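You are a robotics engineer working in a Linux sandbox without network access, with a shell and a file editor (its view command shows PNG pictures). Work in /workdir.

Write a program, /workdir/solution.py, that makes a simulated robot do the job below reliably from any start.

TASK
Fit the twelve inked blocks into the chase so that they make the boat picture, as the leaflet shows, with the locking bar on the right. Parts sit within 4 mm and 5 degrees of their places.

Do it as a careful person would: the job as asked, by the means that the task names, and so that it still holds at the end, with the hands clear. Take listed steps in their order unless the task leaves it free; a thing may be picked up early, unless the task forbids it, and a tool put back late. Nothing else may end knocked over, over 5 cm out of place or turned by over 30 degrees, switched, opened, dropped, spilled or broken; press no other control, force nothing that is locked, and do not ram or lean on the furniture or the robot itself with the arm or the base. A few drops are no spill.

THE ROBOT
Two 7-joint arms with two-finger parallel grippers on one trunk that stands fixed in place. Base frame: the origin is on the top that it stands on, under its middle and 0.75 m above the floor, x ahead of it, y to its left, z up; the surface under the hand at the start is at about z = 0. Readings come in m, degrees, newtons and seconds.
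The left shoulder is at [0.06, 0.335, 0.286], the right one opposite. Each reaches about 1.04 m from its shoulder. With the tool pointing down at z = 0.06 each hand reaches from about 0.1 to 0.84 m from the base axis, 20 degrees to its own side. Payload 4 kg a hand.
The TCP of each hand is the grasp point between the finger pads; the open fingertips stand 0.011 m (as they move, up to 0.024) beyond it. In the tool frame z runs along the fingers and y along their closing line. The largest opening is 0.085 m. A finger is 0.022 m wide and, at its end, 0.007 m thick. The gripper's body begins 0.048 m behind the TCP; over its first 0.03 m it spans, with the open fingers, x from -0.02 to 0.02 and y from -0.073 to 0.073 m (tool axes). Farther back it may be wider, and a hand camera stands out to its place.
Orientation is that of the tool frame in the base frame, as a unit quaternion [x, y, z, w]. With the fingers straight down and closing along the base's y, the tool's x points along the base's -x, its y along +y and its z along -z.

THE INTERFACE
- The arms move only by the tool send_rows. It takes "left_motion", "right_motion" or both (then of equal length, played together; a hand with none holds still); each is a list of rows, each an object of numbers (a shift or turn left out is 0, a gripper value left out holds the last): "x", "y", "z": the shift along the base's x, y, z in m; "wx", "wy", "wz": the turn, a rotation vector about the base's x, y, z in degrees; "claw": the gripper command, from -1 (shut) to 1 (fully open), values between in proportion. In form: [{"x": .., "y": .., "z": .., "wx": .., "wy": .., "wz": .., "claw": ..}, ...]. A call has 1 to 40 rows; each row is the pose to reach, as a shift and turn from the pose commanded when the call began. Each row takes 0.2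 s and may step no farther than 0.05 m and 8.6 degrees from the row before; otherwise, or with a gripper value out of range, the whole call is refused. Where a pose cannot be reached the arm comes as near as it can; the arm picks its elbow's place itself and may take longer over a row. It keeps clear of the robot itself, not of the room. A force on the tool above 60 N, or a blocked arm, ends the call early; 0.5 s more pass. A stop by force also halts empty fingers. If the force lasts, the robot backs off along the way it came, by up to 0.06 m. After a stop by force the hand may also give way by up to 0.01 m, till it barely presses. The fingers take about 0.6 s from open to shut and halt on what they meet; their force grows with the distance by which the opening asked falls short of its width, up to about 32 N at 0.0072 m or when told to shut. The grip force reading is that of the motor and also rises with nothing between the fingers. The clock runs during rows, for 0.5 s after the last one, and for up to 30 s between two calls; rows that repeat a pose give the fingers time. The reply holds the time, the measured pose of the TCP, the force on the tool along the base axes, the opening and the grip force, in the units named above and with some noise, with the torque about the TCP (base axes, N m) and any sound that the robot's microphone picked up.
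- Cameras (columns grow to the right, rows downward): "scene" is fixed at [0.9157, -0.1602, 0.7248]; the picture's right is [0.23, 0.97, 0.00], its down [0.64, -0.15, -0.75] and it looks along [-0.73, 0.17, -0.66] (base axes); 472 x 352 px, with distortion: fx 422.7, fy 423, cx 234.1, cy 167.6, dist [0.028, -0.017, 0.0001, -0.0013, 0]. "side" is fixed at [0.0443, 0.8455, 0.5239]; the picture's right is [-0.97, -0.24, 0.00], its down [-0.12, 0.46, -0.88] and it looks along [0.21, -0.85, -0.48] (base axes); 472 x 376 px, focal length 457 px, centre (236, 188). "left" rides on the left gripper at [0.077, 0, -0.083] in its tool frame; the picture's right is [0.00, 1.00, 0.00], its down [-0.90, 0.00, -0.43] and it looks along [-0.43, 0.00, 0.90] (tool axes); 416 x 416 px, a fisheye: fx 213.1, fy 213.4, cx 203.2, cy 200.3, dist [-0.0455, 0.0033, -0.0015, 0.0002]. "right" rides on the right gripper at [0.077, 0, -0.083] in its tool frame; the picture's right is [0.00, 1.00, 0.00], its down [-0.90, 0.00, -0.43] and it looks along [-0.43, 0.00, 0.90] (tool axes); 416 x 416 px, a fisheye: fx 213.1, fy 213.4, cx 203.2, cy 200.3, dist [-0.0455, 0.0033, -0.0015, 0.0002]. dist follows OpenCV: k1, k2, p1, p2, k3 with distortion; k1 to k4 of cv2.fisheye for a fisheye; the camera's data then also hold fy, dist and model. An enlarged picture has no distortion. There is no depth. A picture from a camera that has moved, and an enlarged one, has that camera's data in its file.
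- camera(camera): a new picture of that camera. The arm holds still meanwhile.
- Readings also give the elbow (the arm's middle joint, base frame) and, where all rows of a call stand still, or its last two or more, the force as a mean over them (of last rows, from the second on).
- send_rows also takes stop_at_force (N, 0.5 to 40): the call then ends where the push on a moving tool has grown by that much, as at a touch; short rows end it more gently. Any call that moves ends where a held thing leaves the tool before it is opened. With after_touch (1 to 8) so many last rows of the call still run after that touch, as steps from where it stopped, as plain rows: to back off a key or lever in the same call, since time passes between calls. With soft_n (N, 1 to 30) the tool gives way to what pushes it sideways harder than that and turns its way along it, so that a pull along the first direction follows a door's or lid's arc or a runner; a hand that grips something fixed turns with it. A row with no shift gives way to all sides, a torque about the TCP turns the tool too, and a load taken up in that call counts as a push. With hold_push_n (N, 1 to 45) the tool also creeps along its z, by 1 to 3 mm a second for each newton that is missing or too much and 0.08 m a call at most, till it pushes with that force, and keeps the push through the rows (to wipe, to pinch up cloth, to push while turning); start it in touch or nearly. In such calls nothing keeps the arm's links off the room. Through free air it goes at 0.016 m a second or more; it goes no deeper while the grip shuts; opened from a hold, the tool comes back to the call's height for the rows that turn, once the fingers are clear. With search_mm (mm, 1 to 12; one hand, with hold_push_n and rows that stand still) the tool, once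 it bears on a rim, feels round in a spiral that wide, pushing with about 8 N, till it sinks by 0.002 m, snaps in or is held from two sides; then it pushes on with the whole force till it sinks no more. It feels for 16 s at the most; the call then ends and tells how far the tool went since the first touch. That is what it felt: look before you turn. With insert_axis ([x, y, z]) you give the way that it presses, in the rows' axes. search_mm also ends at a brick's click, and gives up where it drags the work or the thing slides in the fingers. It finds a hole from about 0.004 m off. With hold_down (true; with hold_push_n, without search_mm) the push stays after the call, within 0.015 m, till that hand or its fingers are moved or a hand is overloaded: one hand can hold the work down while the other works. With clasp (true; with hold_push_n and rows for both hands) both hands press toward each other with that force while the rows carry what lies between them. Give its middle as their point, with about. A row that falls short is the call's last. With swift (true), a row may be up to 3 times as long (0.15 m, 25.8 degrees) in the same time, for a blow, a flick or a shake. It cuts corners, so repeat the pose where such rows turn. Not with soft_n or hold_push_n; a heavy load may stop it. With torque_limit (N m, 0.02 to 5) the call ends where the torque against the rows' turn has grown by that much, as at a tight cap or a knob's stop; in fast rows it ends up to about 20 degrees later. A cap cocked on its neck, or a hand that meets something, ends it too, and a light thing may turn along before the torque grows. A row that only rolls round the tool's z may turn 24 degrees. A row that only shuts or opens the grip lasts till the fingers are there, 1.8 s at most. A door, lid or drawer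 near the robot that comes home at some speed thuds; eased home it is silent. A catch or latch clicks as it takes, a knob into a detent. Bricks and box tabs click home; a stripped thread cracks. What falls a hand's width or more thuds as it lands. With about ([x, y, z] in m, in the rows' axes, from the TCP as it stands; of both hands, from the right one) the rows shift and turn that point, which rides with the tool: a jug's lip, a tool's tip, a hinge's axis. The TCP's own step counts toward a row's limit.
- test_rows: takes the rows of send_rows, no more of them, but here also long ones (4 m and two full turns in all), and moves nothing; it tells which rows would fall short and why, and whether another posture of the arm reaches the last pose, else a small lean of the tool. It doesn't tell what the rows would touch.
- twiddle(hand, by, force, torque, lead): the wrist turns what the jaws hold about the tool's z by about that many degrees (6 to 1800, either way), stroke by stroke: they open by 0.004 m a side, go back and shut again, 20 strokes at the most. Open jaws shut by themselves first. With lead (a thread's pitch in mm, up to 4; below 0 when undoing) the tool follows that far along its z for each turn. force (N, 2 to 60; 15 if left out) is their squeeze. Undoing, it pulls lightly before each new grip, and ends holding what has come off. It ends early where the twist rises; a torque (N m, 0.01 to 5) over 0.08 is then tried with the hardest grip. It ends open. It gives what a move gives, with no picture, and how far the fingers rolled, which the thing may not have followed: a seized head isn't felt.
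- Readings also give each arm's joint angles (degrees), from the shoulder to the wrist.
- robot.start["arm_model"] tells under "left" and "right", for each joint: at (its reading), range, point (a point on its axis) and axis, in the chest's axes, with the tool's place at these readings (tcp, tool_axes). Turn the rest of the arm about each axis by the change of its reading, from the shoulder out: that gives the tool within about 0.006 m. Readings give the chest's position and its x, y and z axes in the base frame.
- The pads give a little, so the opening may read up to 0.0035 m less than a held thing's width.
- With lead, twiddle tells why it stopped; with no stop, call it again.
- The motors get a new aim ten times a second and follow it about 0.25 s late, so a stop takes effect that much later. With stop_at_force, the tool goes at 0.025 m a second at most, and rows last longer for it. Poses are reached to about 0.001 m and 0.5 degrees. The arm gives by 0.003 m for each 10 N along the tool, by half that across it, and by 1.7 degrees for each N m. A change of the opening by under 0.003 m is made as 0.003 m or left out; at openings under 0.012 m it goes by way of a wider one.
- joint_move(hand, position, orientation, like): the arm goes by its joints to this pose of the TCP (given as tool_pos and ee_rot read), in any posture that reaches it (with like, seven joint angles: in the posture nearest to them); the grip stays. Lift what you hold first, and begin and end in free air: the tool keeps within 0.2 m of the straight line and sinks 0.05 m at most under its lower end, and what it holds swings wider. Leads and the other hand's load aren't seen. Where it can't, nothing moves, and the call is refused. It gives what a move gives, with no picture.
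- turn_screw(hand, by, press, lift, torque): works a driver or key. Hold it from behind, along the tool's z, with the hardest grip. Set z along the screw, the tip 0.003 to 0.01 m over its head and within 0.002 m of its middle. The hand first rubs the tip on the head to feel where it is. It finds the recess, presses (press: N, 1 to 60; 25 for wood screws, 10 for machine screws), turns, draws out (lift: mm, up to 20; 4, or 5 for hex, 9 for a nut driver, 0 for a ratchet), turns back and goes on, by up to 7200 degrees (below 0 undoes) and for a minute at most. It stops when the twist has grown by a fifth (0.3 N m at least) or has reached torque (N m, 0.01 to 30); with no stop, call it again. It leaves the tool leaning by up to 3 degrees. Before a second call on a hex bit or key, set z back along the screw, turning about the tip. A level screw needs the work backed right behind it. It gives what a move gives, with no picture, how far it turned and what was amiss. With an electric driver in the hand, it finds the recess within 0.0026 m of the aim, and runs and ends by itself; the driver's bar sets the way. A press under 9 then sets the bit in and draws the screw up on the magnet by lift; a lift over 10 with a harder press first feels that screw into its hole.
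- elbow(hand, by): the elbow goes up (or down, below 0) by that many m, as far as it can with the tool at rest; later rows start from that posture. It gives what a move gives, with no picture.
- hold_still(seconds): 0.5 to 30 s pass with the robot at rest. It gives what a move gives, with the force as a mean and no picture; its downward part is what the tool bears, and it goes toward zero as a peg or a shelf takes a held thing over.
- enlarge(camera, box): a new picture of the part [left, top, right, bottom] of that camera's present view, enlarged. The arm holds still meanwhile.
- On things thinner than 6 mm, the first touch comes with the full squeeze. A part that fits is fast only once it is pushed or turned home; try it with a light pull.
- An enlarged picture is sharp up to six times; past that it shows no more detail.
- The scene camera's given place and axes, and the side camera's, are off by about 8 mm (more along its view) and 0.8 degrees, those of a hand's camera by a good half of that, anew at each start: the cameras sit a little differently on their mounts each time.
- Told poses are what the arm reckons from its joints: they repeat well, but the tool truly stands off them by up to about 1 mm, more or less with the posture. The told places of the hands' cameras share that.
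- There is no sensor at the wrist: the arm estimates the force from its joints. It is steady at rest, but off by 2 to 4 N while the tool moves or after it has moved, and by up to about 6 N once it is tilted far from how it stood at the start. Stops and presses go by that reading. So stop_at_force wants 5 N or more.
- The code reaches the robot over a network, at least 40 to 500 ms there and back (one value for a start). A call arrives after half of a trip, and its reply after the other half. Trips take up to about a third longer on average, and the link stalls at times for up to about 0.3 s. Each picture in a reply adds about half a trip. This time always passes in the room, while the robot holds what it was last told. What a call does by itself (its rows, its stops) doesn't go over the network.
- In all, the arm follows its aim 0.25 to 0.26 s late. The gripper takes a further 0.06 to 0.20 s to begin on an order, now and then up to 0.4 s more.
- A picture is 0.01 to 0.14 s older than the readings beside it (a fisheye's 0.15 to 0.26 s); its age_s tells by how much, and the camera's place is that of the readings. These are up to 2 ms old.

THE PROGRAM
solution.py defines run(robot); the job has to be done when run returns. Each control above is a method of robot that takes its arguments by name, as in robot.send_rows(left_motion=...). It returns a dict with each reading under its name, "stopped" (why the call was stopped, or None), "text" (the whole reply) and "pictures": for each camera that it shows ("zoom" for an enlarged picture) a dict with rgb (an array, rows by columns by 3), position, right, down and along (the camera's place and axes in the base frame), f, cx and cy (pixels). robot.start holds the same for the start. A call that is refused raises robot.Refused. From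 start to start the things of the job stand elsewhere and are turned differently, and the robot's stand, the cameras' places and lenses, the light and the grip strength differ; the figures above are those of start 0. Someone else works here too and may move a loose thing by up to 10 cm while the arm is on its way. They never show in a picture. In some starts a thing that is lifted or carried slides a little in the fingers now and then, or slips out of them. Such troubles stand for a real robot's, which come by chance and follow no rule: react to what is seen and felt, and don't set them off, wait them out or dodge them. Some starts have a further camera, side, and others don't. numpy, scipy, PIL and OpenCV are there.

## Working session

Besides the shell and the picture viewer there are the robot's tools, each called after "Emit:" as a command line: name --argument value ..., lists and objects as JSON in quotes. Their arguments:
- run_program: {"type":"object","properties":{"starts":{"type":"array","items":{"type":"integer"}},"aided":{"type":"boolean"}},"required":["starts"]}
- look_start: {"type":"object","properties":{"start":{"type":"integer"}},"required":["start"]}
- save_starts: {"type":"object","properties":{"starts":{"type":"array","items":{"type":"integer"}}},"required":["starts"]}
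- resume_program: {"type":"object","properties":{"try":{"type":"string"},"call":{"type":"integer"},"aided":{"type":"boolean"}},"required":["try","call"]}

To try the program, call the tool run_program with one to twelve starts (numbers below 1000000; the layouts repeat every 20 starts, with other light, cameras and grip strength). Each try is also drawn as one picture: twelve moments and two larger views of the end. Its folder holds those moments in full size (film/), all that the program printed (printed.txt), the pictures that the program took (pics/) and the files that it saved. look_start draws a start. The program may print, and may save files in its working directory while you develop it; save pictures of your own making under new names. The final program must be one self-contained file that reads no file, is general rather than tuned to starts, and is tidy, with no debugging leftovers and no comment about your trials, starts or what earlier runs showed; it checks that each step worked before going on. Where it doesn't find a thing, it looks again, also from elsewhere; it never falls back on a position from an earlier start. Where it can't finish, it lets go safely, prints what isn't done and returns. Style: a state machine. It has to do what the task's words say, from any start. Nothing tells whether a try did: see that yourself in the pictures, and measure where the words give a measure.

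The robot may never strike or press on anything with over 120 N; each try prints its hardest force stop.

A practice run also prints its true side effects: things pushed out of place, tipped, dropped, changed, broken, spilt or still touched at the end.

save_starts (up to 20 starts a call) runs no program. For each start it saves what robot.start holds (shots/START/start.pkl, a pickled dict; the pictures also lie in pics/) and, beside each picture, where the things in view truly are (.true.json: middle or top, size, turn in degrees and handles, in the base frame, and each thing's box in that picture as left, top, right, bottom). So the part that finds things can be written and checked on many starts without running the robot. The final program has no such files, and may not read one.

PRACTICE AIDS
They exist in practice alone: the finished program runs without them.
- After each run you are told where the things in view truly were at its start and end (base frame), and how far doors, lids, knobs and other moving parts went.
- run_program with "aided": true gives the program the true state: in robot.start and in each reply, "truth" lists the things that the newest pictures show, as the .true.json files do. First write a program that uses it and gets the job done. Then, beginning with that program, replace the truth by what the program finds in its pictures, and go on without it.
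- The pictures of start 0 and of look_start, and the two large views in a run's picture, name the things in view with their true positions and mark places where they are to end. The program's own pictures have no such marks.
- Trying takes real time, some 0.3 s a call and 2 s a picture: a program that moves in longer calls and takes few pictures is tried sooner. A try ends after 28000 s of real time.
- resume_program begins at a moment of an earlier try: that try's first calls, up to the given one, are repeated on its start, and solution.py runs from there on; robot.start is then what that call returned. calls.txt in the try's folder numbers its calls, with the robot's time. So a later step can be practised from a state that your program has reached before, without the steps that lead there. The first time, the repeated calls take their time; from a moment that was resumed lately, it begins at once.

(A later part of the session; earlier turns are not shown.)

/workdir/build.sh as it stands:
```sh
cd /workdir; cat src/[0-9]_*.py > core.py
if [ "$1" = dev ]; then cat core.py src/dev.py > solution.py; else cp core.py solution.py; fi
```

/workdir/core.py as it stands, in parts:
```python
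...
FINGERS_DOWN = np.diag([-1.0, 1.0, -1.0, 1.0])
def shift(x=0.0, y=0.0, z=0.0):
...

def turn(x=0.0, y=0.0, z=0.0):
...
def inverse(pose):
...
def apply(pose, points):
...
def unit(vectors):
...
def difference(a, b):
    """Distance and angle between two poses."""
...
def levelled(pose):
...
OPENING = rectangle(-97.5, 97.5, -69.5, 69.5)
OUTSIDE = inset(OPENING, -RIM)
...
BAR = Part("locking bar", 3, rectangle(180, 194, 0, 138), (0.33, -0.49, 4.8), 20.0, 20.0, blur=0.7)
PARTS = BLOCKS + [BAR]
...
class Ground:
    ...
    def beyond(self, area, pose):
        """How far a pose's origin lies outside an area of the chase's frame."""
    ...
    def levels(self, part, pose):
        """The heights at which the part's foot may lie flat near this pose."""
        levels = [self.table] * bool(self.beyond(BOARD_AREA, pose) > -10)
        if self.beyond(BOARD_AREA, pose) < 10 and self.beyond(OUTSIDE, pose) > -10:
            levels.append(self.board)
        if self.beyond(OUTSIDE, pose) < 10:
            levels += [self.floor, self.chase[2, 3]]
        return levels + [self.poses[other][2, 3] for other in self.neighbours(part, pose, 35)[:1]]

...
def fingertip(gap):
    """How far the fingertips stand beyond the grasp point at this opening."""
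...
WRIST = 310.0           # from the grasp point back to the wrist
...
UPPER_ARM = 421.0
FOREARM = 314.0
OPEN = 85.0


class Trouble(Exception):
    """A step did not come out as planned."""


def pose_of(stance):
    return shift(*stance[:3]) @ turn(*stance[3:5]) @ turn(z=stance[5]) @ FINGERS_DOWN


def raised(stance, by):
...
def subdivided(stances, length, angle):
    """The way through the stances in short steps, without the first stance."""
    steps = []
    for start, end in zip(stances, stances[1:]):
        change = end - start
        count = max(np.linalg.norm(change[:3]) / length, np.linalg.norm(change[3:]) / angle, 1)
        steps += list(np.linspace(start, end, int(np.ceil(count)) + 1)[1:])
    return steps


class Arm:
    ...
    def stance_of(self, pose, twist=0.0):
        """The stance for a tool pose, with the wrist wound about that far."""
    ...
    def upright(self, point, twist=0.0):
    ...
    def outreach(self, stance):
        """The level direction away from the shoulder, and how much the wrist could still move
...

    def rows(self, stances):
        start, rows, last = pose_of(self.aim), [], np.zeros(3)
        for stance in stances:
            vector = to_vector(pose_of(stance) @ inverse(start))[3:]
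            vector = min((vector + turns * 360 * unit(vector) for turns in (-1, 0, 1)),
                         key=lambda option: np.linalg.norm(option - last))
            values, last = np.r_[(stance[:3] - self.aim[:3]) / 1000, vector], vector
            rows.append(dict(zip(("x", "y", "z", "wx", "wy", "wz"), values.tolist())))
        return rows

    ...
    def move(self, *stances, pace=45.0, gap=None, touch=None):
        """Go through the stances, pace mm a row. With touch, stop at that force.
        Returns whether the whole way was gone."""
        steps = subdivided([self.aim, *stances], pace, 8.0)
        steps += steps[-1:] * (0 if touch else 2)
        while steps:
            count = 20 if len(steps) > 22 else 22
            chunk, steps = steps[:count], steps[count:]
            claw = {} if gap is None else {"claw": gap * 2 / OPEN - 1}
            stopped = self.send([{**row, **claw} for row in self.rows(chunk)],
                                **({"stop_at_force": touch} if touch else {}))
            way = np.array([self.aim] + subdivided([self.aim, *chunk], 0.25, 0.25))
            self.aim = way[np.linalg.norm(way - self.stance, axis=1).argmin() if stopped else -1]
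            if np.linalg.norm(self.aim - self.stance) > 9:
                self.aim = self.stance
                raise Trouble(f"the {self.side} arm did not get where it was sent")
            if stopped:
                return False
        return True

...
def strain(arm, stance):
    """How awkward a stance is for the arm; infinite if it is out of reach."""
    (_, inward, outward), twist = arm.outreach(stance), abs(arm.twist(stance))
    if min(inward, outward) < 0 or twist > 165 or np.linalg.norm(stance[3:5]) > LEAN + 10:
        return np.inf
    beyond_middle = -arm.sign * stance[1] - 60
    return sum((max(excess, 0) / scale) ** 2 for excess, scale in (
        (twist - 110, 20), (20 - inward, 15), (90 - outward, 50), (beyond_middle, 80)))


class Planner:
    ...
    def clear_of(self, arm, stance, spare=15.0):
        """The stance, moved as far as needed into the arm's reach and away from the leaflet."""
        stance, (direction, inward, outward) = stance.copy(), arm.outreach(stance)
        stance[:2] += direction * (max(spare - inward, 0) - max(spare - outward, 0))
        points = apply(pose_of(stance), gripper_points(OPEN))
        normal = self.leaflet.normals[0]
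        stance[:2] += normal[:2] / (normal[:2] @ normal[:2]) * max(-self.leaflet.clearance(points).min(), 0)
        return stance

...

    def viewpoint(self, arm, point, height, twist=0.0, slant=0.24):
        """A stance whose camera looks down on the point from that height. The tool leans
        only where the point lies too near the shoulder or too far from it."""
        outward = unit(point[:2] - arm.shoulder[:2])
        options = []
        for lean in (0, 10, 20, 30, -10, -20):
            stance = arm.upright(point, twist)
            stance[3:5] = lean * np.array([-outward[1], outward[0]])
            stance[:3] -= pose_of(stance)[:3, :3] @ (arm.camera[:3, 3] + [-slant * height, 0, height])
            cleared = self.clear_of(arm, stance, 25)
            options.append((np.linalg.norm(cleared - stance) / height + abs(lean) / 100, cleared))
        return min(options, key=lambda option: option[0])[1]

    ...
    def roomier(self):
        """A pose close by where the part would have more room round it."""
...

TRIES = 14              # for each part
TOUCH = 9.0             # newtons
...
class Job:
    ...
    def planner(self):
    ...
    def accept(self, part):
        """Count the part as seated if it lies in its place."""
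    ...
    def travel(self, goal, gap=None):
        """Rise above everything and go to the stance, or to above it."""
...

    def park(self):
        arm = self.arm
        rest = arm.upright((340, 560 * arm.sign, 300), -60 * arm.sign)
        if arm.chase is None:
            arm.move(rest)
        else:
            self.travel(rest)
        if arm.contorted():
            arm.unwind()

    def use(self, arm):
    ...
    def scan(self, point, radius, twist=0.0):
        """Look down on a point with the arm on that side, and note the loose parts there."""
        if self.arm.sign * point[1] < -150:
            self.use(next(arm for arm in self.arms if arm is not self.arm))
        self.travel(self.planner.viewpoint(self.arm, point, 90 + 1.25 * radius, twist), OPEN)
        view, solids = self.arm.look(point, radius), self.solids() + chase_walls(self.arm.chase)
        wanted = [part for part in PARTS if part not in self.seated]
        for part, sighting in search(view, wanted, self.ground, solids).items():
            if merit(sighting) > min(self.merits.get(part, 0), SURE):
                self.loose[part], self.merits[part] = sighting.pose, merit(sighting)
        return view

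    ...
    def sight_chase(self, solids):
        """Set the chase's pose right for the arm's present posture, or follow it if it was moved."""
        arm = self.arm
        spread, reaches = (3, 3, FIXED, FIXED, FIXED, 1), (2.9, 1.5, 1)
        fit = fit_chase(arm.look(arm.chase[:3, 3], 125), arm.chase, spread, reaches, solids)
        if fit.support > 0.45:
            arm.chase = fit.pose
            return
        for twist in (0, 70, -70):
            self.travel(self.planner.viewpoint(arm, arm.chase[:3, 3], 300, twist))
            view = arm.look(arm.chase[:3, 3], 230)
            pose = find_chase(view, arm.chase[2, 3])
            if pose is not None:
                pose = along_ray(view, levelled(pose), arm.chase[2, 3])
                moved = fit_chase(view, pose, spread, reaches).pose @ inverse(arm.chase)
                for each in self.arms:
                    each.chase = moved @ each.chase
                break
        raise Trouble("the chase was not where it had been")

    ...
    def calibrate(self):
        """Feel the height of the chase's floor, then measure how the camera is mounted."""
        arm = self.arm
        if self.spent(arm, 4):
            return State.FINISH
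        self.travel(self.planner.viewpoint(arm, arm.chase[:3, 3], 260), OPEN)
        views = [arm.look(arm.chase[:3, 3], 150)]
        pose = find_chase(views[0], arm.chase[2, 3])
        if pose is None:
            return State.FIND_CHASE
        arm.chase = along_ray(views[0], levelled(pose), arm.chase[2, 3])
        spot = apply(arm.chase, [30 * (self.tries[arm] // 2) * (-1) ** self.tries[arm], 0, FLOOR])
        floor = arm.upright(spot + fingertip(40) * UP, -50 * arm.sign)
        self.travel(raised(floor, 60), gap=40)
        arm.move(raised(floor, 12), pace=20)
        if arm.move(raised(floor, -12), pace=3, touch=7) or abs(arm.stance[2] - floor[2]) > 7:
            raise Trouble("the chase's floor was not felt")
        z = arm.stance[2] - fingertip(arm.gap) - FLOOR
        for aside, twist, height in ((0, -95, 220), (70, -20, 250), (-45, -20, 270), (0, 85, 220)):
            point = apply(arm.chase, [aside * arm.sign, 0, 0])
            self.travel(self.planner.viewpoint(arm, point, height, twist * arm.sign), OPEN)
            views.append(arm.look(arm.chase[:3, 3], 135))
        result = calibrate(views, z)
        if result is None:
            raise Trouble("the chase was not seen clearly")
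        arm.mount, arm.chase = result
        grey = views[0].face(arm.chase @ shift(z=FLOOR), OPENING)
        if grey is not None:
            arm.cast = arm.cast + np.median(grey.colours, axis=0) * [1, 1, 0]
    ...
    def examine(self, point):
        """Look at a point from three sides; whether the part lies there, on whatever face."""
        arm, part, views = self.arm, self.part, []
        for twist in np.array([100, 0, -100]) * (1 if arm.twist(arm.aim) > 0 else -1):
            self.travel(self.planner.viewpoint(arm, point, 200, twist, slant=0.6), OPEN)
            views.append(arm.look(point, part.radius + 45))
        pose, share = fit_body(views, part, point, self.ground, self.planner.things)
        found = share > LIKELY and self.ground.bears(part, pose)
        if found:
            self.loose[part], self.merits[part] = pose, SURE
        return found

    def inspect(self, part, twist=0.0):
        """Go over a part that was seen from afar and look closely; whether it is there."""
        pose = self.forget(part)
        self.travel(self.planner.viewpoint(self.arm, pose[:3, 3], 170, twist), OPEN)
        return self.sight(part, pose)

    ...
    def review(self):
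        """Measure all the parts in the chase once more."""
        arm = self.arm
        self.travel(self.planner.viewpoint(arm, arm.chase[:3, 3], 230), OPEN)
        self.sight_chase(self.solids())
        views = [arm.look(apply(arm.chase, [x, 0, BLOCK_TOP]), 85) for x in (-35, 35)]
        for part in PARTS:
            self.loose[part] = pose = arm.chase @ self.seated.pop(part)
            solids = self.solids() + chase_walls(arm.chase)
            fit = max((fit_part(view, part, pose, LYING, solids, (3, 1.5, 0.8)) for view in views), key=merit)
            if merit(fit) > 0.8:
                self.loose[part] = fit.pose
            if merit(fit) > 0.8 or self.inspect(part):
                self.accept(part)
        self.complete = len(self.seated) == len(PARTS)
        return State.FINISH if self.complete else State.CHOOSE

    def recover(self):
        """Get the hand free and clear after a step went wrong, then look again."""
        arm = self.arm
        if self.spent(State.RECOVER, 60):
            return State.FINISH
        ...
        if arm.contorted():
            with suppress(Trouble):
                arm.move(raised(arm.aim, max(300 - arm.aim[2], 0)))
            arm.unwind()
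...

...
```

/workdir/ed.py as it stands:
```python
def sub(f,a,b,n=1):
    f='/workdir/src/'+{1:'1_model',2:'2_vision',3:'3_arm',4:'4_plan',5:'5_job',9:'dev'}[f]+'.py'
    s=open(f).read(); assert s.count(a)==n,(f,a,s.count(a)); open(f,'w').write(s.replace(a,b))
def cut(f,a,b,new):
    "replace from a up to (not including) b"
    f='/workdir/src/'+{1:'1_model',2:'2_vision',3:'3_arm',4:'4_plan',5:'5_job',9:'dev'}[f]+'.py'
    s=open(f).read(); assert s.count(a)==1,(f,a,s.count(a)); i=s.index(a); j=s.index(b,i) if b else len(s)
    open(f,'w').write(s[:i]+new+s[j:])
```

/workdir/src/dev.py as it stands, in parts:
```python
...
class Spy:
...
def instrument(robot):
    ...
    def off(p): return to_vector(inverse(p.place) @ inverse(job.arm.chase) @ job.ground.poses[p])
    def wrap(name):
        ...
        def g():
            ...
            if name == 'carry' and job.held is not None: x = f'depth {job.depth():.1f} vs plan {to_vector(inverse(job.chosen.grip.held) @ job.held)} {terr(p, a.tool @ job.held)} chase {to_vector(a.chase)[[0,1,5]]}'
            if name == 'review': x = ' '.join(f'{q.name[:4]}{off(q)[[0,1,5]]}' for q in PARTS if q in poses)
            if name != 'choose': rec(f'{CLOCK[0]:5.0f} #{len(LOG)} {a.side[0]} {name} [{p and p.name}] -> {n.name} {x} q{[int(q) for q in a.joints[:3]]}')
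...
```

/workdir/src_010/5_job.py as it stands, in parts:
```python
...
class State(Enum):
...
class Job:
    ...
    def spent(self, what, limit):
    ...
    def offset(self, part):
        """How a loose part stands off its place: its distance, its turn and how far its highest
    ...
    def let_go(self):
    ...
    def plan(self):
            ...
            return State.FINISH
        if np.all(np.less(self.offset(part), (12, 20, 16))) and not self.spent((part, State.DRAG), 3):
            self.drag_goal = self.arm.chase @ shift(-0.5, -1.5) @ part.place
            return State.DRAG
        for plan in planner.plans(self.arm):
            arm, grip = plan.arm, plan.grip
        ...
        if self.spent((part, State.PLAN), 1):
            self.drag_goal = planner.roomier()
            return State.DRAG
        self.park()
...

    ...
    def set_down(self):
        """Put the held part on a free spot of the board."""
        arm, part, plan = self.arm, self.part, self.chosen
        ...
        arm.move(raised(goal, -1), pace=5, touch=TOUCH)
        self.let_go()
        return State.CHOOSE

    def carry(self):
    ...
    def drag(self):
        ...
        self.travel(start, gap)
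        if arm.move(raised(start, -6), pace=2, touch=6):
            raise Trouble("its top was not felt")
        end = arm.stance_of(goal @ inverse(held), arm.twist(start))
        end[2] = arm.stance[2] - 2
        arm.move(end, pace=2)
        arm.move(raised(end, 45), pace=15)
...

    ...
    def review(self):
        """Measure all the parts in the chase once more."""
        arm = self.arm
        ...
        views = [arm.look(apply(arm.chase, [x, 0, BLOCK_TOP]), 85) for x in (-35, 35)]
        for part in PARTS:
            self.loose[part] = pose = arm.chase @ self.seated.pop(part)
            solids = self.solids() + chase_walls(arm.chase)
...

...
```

View /workdir/v/m.png

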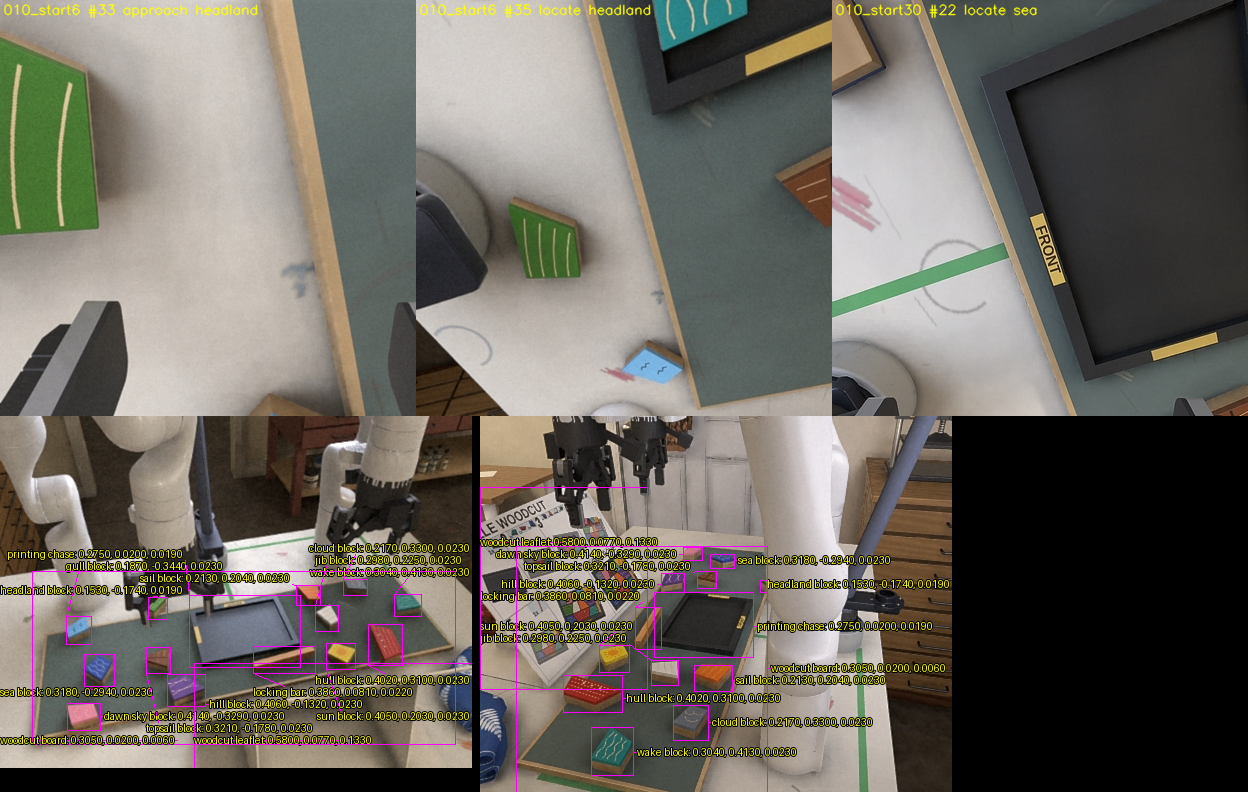

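```bash
cd /workdir && python - <<'E'
from ed import *
sub(3,'''    """A step did not come out as planned."""
''','''    """A step did not come out as planned."""


class Shortfall(Trouble):
    """The arm could not get where it was sent."""
''')
sub(3,'raise Trouble(f"the {self.side} arm did not get','raise Shortfall(f"the {self.side} arm did not get')
sub(3,'''        count = max(np.linalg.norm(change[:3]) / length, np.linalg.norm(change[3:]) / angle, 1)
''','''        turning = 2 * np.linalg.norm(change[3:5]) + abs(change[5])
        count = max(np.linalg.norm(change[:3]) / length, turning / angle, 1)
''')
sub(3,'pace, 8.0)','pace, 7.5)')
sub(3,'FOREARM = 314.0\n','FOREARM = 314.0\nBERTH = 125.0           # from the trunk\'s axis, and from that of the other arm\'s column\n')
sub(3,'''    def rows(self, stances):''','''    def intrusion(self, stance):
        """How far the hand would have to move ahead to keep the arm well clear of the robot."""
        hand = apply(pose_of(stance), [(0, 0, 0), self.camera[:3, 3], (0, 0, -WRIST)])
        points = np.r_[hand, np.linspace(hand[2], self.shoulder, 8)[1:5]][:, :2]
        x, y = np.r_[points, points - self.shoulder[:2] * [1, -1]].T
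        beside = np.abs(y) < BERTH
        return (np.sqrt(BERTH ** 2 - y[beside] ** 2) - x[beside]).max(initial=0.0)

    def rows(self, stances):''')
sub(4,'(beyond_middle, 80)))','(beyond_middle, 80),\n        (arm.intrusion(stance), 20)))')
sub(4,'''away from the leaflet."""
        stance, (direction, inward, outward) = stance.copy(), arm.outreach(stance)
''','''away from the robot and the leaflet."""
        stance = stance + [arm.intrusion(stance), 0, 0, 0, 0, 0]
        direction, inward, outward = arm.outreach(stance)
''')
sub(5,'TRIES = 14 ','TRIES = 25 ')
sub(5,'''    def park(self):''','''    def hover(self, point, height, twist=0.0, slant=0.24):
        """Bring the camera over the point, or as near as the arm gets."""
        with suppress(Shortfall):
            self.travel(self.planner.viewpoint(self.arm, point, height, twist, slant), OPEN)

    def park(self):''')
sub(4,'twist=0.0, slant=0.24):','twist, slant):')
sub(5,'self.travel(self.planner.viewpoint(self.arm, point, 90 + 1.25 * radius, twist), OPEN)','self.hover(point, 90 + 1.25 * radius, twist)')
sub(5,'self.travel(self.planner.viewpoint(arm, arm.chase[:3, 3], 300, twist))','self.hover(arm.chase[:3, 3], 300, twist)')
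sub(5,'self.travel(self.planner.viewpoint(arm, arm.chase[:3, 3], 260), OPEN)','self.hover(arm.chase[:3, 3], 260)')
sub(5,'self.travel(self.planner.viewpoint(arm, point, height, twist * arm.sign), OPEN)','self.hover(point, height, twist * arm.sign)')
sub(5,'self.travel(self.planner.viewpoint(arm, point, 200, twist, slant=0.6), OPEN)','self.hover(point, 200, twist, slant=0.6)')
sub(5,'self.travel(self.planner.viewpoint(self.arm, pose[:3, 3], 170, twist), OPEN)','self.hover(pose[:3, 3], 170, twist)')
sub(5,'self.travel(self.planner.viewpoint(arm, arm.chase[:3, 3], 230), OPEN)','self.hover(arm.chase[:3, 3], 230)')
sub(5,'''        with suppress(Trouble):
                arm.move(raised(arm.aim, max''','''        with suppress(Shortfall):
                arm.move(raised(arm.aim, max''')
E
sh build.sh dev; grep -v -e ' lag ' -e survey -e STOP runs/010_start38/dev.txt | sed -e 's/  */ /g' -e 's/ q\[.*//' > v/a.txt; grep -B2 -A2 'sea: not yet' v/a.txt | cut -c1-190 | head -14; grep -B4 -m1 -A3 'top was not felt' v/a.txt | cut -c1-190
```

```text
 257 #34 r plan [sea] -> DRAG
 274 #34 r drag [sea] -> CHECK
 !! sea: not yet in its place
 274 #35 r check [sea] -> CHOOSE merit 0.98 tilt 14 at [227.3 90.6 42.1] err [-0.9 -1.3 -1.7 -0.4 1.4] OFF [ 3.5 1.2 4.4 -14.4 -1.5 -11.6]
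 BODY #39 at [224.8 91.5 25.7] share 0.83 tilt 14 err [-0.6 -0. 1. -0.4 0.8]
--
 291 #39 r plan [sea] -> DRAG
 308 #39 r drag [sea] -> CHECK
 !! sea: not yet in its place
 308 #40 r check [sea] -> CHOOSE merit 0.98 tilt 14 at [227.6 91.1 42.1] err [-0.5 -1.8 -0.7 -0.1 0.3] OFF [ 3. 1.4 4.4 -14.3 -1.3 -10.2]
 BODY #44 at [225.3 91.6 25.7] share 0.84 tilt 14 err [-0.5 -0.5 1.9 -0.1 0.2]
--
 326 #44 r plan [sea] -> DRAG
 343 #44 r drag [sea] -> CHECK
 591 #74 l recover [jib] -> LOCATE
 594 #75 l locate [jib] -> PLAN merit 0.93 tilt 0 at [277.4 38.1 47.8] err [ 0.6 -3.4 9.8 -0.2 0. ]
 594 #75 l plan [jib] -> DRAG
 603 #75 l drag [jib] TROUBLE at [277. 38. 65.9 0.2 -0. 89.8] q [50.9, 30.3, -3.2, 120.6, 3.5, 29.4, 33.6]
 !! jib: its top was not felt
 605 #75 l recover [jib] -> LOCATE
 608 #76 l locate [jib] -> PLAN merit 0.94 tilt 0 at [277.4 38.1 47.8] err [ 0.6 -3.4 9.8 -0.2 0. ]
 608 #76 l plan [jib] -> DRAG
```

```bash
cd /workdir && for f in runs/009_start5 runs/010_start*; do grep -v -e ' lag ' -e STOP -e '!!' $f/dev.txt | sed -e 's/  */ /g' -e 's/ q\[.*//' | grep -B2 -A1 'drag \[.*CHECK' | grep -e check -e locate -e review | sed -e 's/merit.*tilt/t/' -e 's/at \[[^]]*\]//' | cut -c1-130 | sed "s/^/${f#runs/0}/" | grep -v '38.*sea'; done | head -20; grep -h review runs/010_start{3,11,35}/dev.txt | sed -e 's/  */ /g' | cut -c1-330
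```

```text
09_start5 216 #25 r locate [hull] -> CHOOSE t 43  err [ 0.2 0.2 -1.6 -0.3 0.5]
09_start5 235 #26 r check [hull] -> CHOOSE t 41  err [ 0.2 1.6 1.1 -0.4 -0.2] OFF [142.6 -31.4 5.8 34.3 -27.6 -74.7]
09_start5 268 #28 l check [hull] -> CHOOSE t 40  err [-0.2 1.1 -0.4 0.1 -0.6] OFF [142.8 -29.7 5.8 33.6 -27.6 -74.2]
09_start5 296 #30 l check [hull] -> CHOOSE t 40  err [-0.8 2. -0.5 -0.5 0. ] OFF [143. -30.3 5.7 33.4 -27.2 -73.9]
09_start5 337 #32 r locate [hull] -> CHOOSE t 40  err [-0.1 0.2 -2.6 -0.6 0.4]
09_start5 356 #33 r check [hull] -> CHOOSE t 39  err [ 0.3 1.8 0.6 -0.2 0. ] OFF [142.8 -31.4 5.5 33.3 -25.6 -74. ]
09_start5 904 #95 l review [None] -> CHOOSE sea[-1.8 -0.7 -0. ] hull[-2. -0.7 0. ] wake[-2.7 -0.9 0.1] head[-1.6 -0.7 0.1] jib[-2.1 -1.1 -0
09_start5 917 #96 l check [sail] -> CHOOSE t 0  err [-1.2 1.4 -0.7 0.1 0. ] OFF [-1.2 -0.5 -0. -0. 0. 0.2]
10_start3 1024 #112 l check [gull] -> CHOOSE t 0  err [-0.4 0.6 -0.2 0.3 0. ] OFF [ 3.3 -1.4 -0. -0. 0. 2.2]
10_start3 1035 #113 l check [gull] -> CHOOSE t 0  err [-0.6 0.5 -0.2 0.1 0. ] OFF [ 0.4 -1.7 -0. -0. 0. 0.9]
10_start37 568 #61 r locate [hill] -> PLAN t 0  err [-0.9 -0.4 -0.2 -0.7 0. ]
10_start37 585 #62 r check [hill] -> CHOOSE t 0  err [-0.2 -0.6 -0.2 -0.5 0. ] OFF [ 1.2 2.6 -0. 0. 0. -6.4]
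10_start37 598 #63 r check [hill] -> CHOOSE t 0  err [-0.6 -1.4 -0.2 -0.2 0. ] OFF [ 1.1 2.2 -0. 0. 0. -6.1]
10_start37 611 #64 r check [hill] -> CHOOSE t 0  err [-0.8 -1.2 -0.2 0. 0. ] OFF [ 0.9 1.1 -0. 0. 0. -5.9]
 1239 #138 r review [None] -> FINISH sea[-1.4 -0.8 -0.1] hull[-1.7 -0.6 0.1] wake[-2.3 -1. -0.1] head[-1.3 -0.7 0. ] jib[-1.6 -1. -0. ] sail[-2.3 -0.9 0.1] hill[-2.6 -0.9 -0.3] clou[-0.6 -0.6 -0. ] dawn[-0.6 -0.9 0.1] tops[-1.3 -1.4 -0. ] gull[-1.8 -0.9 0.1] sun[-2.4 -0.2 -0.1] lock[-1.9 0.3 0.1] q[25, 60, -85]
 1148 #125 l review [None] -> FINISH sea[-1.4 -0.9 0. ] hull[-1.4 -1. 0.1] wake[-2. -1. 0.2] head[-1.2 -1.2 -0.1] jib[-1.5 -1.4 0. ] sail[-2.3 -1.4 0.1] hill[-2.2 -1.8 0. ] clou[ 0.5 -0.6 0.2] dawn[-0.1 -0.9 0.4] tops[-0.8 -1.7 0. ] gull[-1.4 -0.8 -0. ] sun[-2.3 0.1 0.2] lock[-1.9 -0.5 -0.1] q[15, 26, -40]
 957 #111 l review [None] -> FINISH sea[-1.2 -0. -0.2] hull[-1.6 -0.1 -0.3] wake[-2.6 -1. -0.2] head[-0.9 -0.1 -0.6] jib[-1.2 -0.4 -0.3] sail[-2.3 -0.4 -0.1] hill[-2.5 -0.6 -0.4] clou[ 0.4 -0.6 -0.3] dawn[ 0.4 0.7 -0.1] tops[-1. -0.9 -0.3] gull[-1.8 0.1 -0.1] sun[-2.3 0.1 -0.2] lock[-2.7 -0.5 -0.2] q[47, 16, -9]
```

```bash
cd /workdir && python - <<'E'
from ed import *
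sub(1,'''        if self.beyond(OUTSIDE, pose) < 10:
            levels += [self.floor, self.chase[2, 3]]
''','''        if self.beyond(OUTSIDE, pose) < 10:
            levels += [self.floor] + [self.chase[2, 3]] * bool(self.beyond(OPENING, pose) > -20)
''')
cut(5,'        if np.all(np.less(self.offset(part), (12, 20, 16)))','        for plan in planner.plans','''        near = np.all(np.less(self.offset(part), (14, 20, 3)))
        self.drag_goal = self.arm.chase @ shift(-1.2, -1) @ part.place if near else planner.roomier()
        if near and not self.spent((part, State.DRAG), 2):
            return State.DRAG
''')
sub(5,'''            self.drag_goal = planner.roomier()
            return''','''            return''')
sub(5,'''        if arm.move(raised(start, -6), pace=2, touch=6):''','''        if arm.move(raised(start, -14), pace=2, touch=6):''')
sub(5,'''        end[2] = arm.stance[2] - 2
''','''        end[:3] = np.r_[end[:2] + 2.5 * unit((end - start)[:2]), arm.stance[2] - 2]     # the arm gives a little
''')
sub(5,'''        self.let_go()
        return State.CHOOSE
''','''        self.let_go()
        return State.REVIEW if self.seated and self.tries[part] > 1 else State.CHOOSE
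''')
sub(5,'"""Put the held part on a free spot of the board."""','"""Put the held part on a free spot. If it gave trouble, the seated parts may have moved."""')
sub(5,'"""Measure all the parts in the chase once more."""','"""Measure the parts in the chase once more."""')
sub(5,'''        for part in PARTS:
            self.loose[part] = pose''','''        for part in list(self.seated):
            self.loose[part] = pose''')
sub(9,"x = ' '.join(f'{q.name[:4]}{off(q)[[0,1,5]]}' for q in PARTS if q in poses)","x = ' '.join(f'{q.name[:4]}{off(q)[[0,1,5]]}' for q in PARTS if q in poses and np.linalg.norm(off(q)[:2]) < 20)")
E
sh build.sh dev; sed -n '/def plan(self)/,/def approach/p' src/5_job.py; sed -n '/def drag(self)/,/def recover/p' src/5_job.py
```

```text
    def plan(self):
        """Choose the arm and the grip: straight to the place if possible, else to a better spot."""
        part, planner = self.part, self.planner
        if self.accept(part):
            return State.CHOOSE
        if self.spent(part, TRIES):
            return State.FINISH
        near = np.all(np.less(self.offset(part), (14, 20, 3)))
        self.drag_goal = self.arm.chase @ shift(-1.2, -1) @ part.place if near else planner.roomier()
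        if near and not self.spent((part, State.DRAG), 2):
            return State.DRAG
        for plan in planner.plans(self.arm):
            arm, grip = plan.arm, plan.grip
            self.use(arm)
            if arm.can_follow([*planner.way(arm, arm.aim, backed(plan.grasp, 25), plan.opening), plan.grasp,
                               *planner.way(arm, plan.grasp, plan.goal, grip.width, grip.held), plan.goal]):
                self.chosen = plan
                return State.APPROACH
        print(f"{part.name}: no grip found")
        if self.spent((part, State.PLAN), 1):
            return State.DRAG
        self.park()
        return State.LOCATE

    def approach(self):
    def drag(self):
        """Draw a part a short way with the fingertips on its top."""
        arm, part, goal = self.arm, self.part, self.drag_goal
        pose, gap = levelled(self.loose[part]), 0.0 if part is BAR else 10.0
        if part is BAR and difference(pose, goal)[1] > 90:
            goal = goal @ turn(z=180)
        held = min((inverse(turn(z=yaw) @ FINGERS_DOWN @ shift(z=-fingertip(gap))) for yaw in (0, 180)),
                   key=lambda held: abs(arm.twist(arm.stance_of(pose @ inverse(held)))))
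        start = arm.stance_of(pose @ inverse(held))
        self.travel(start, gap)
        if arm.move(raised(start, -14), pace=2, touch=6):
            raise Trouble("its top was not felt")
        end = arm.stance_of(goal @ inverse(held), arm.twist(start))
        end[:3] = np.r_[end[:2] + 2.5 * unit((end - start)[:2]), arm.stance[2] - 2]     # the arm gives a little
        arm.move(end, pace=2)
        arm.move(raised(end, 45), pace=15)
        arm.set_gap(OPEN)
        self.loose[part] = goal
        return State.CHECK

    # ---- the end

    def review(self):
        """Measure the parts in the chase once more."""
        arm = self.arm
        self.hover(arm.chase[:3, 3], 230)
        self.sight_chase(self.solids())
        views = [arm.look(apply(arm.chase, [x, 0, BLOCK_TOP]), 85) for x in (-35, 35)]
        for part in list(self.seated):
            self.loose[part] = pose = arm.chase @ self.seated.pop(part)
            solids = self.solids() + chase_walls(arm.chase)
            fit = max((fit_part(view, part, pose, LYING, solids, (3, 1.5, 0.8)) for view in views), key=merit)
            if merit(fit) > 0.8:
                self.loose[part] = fit.pose
            if merit(fit) > 0.8 or self.inspect(part):
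                self.accept(part)
        self.complete = len(self.seated) == len(PARTS)
        return State.FINISH if self.complete else State.CHOOSE

    def recover(self):
```

```bash
cd /workdir && python - <<'E'
from ed import *
sub(5,'''        if self.accept(part):
            return State.CHOOSE
        if self.spent(part, TRIES):
            return State.FINISH
''','''        if self.spent(part, TRIES):
            return State.FINISH
        if self.accept(part):
            return State.CHOOSE
''')
cut(5,'        arm, part, goal = self.arm, self.part, self.drag_goal','        start = arm.stance_of(pose @','''        part, goal = self.part, self.drag_goal
        pose = levelled(self.loose[part])
        self.use(min(self.arms, key=lambda arm: strain(arm, arm.upright(pose[:3, 3])) + (arm is not self.arm)))
        arm, (gap, yaw) = self.arm, (0, 90) if part is BAR else (10, 0)
        if part is BAR and difference(pose, goal)[1] > 90:
            goal = goal @ turn(z=180)
        held = min((inverse(turn(z=yaw + flip) @ FINGERS_DOWN @ shift(z=-fingertip(gap))) for flip in (0, 180)),
                   key=lambda held: strain(arm, arm.stance_of(pose @ inverse(held))))
''')
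E
sh build.sh dev; python -c "import solution"; python t7.py 0 > v/a.txt & python t7.py 1 > v/b.txt; wait; cat v/a.txt v/b.txt | grep -c NONE; cat v/a.txt v/b.txt | awk -F'|' '{n+=NF-2} END {print n}'; rm -rf src_010; cp -r src src_011
```

```text
0
94
```

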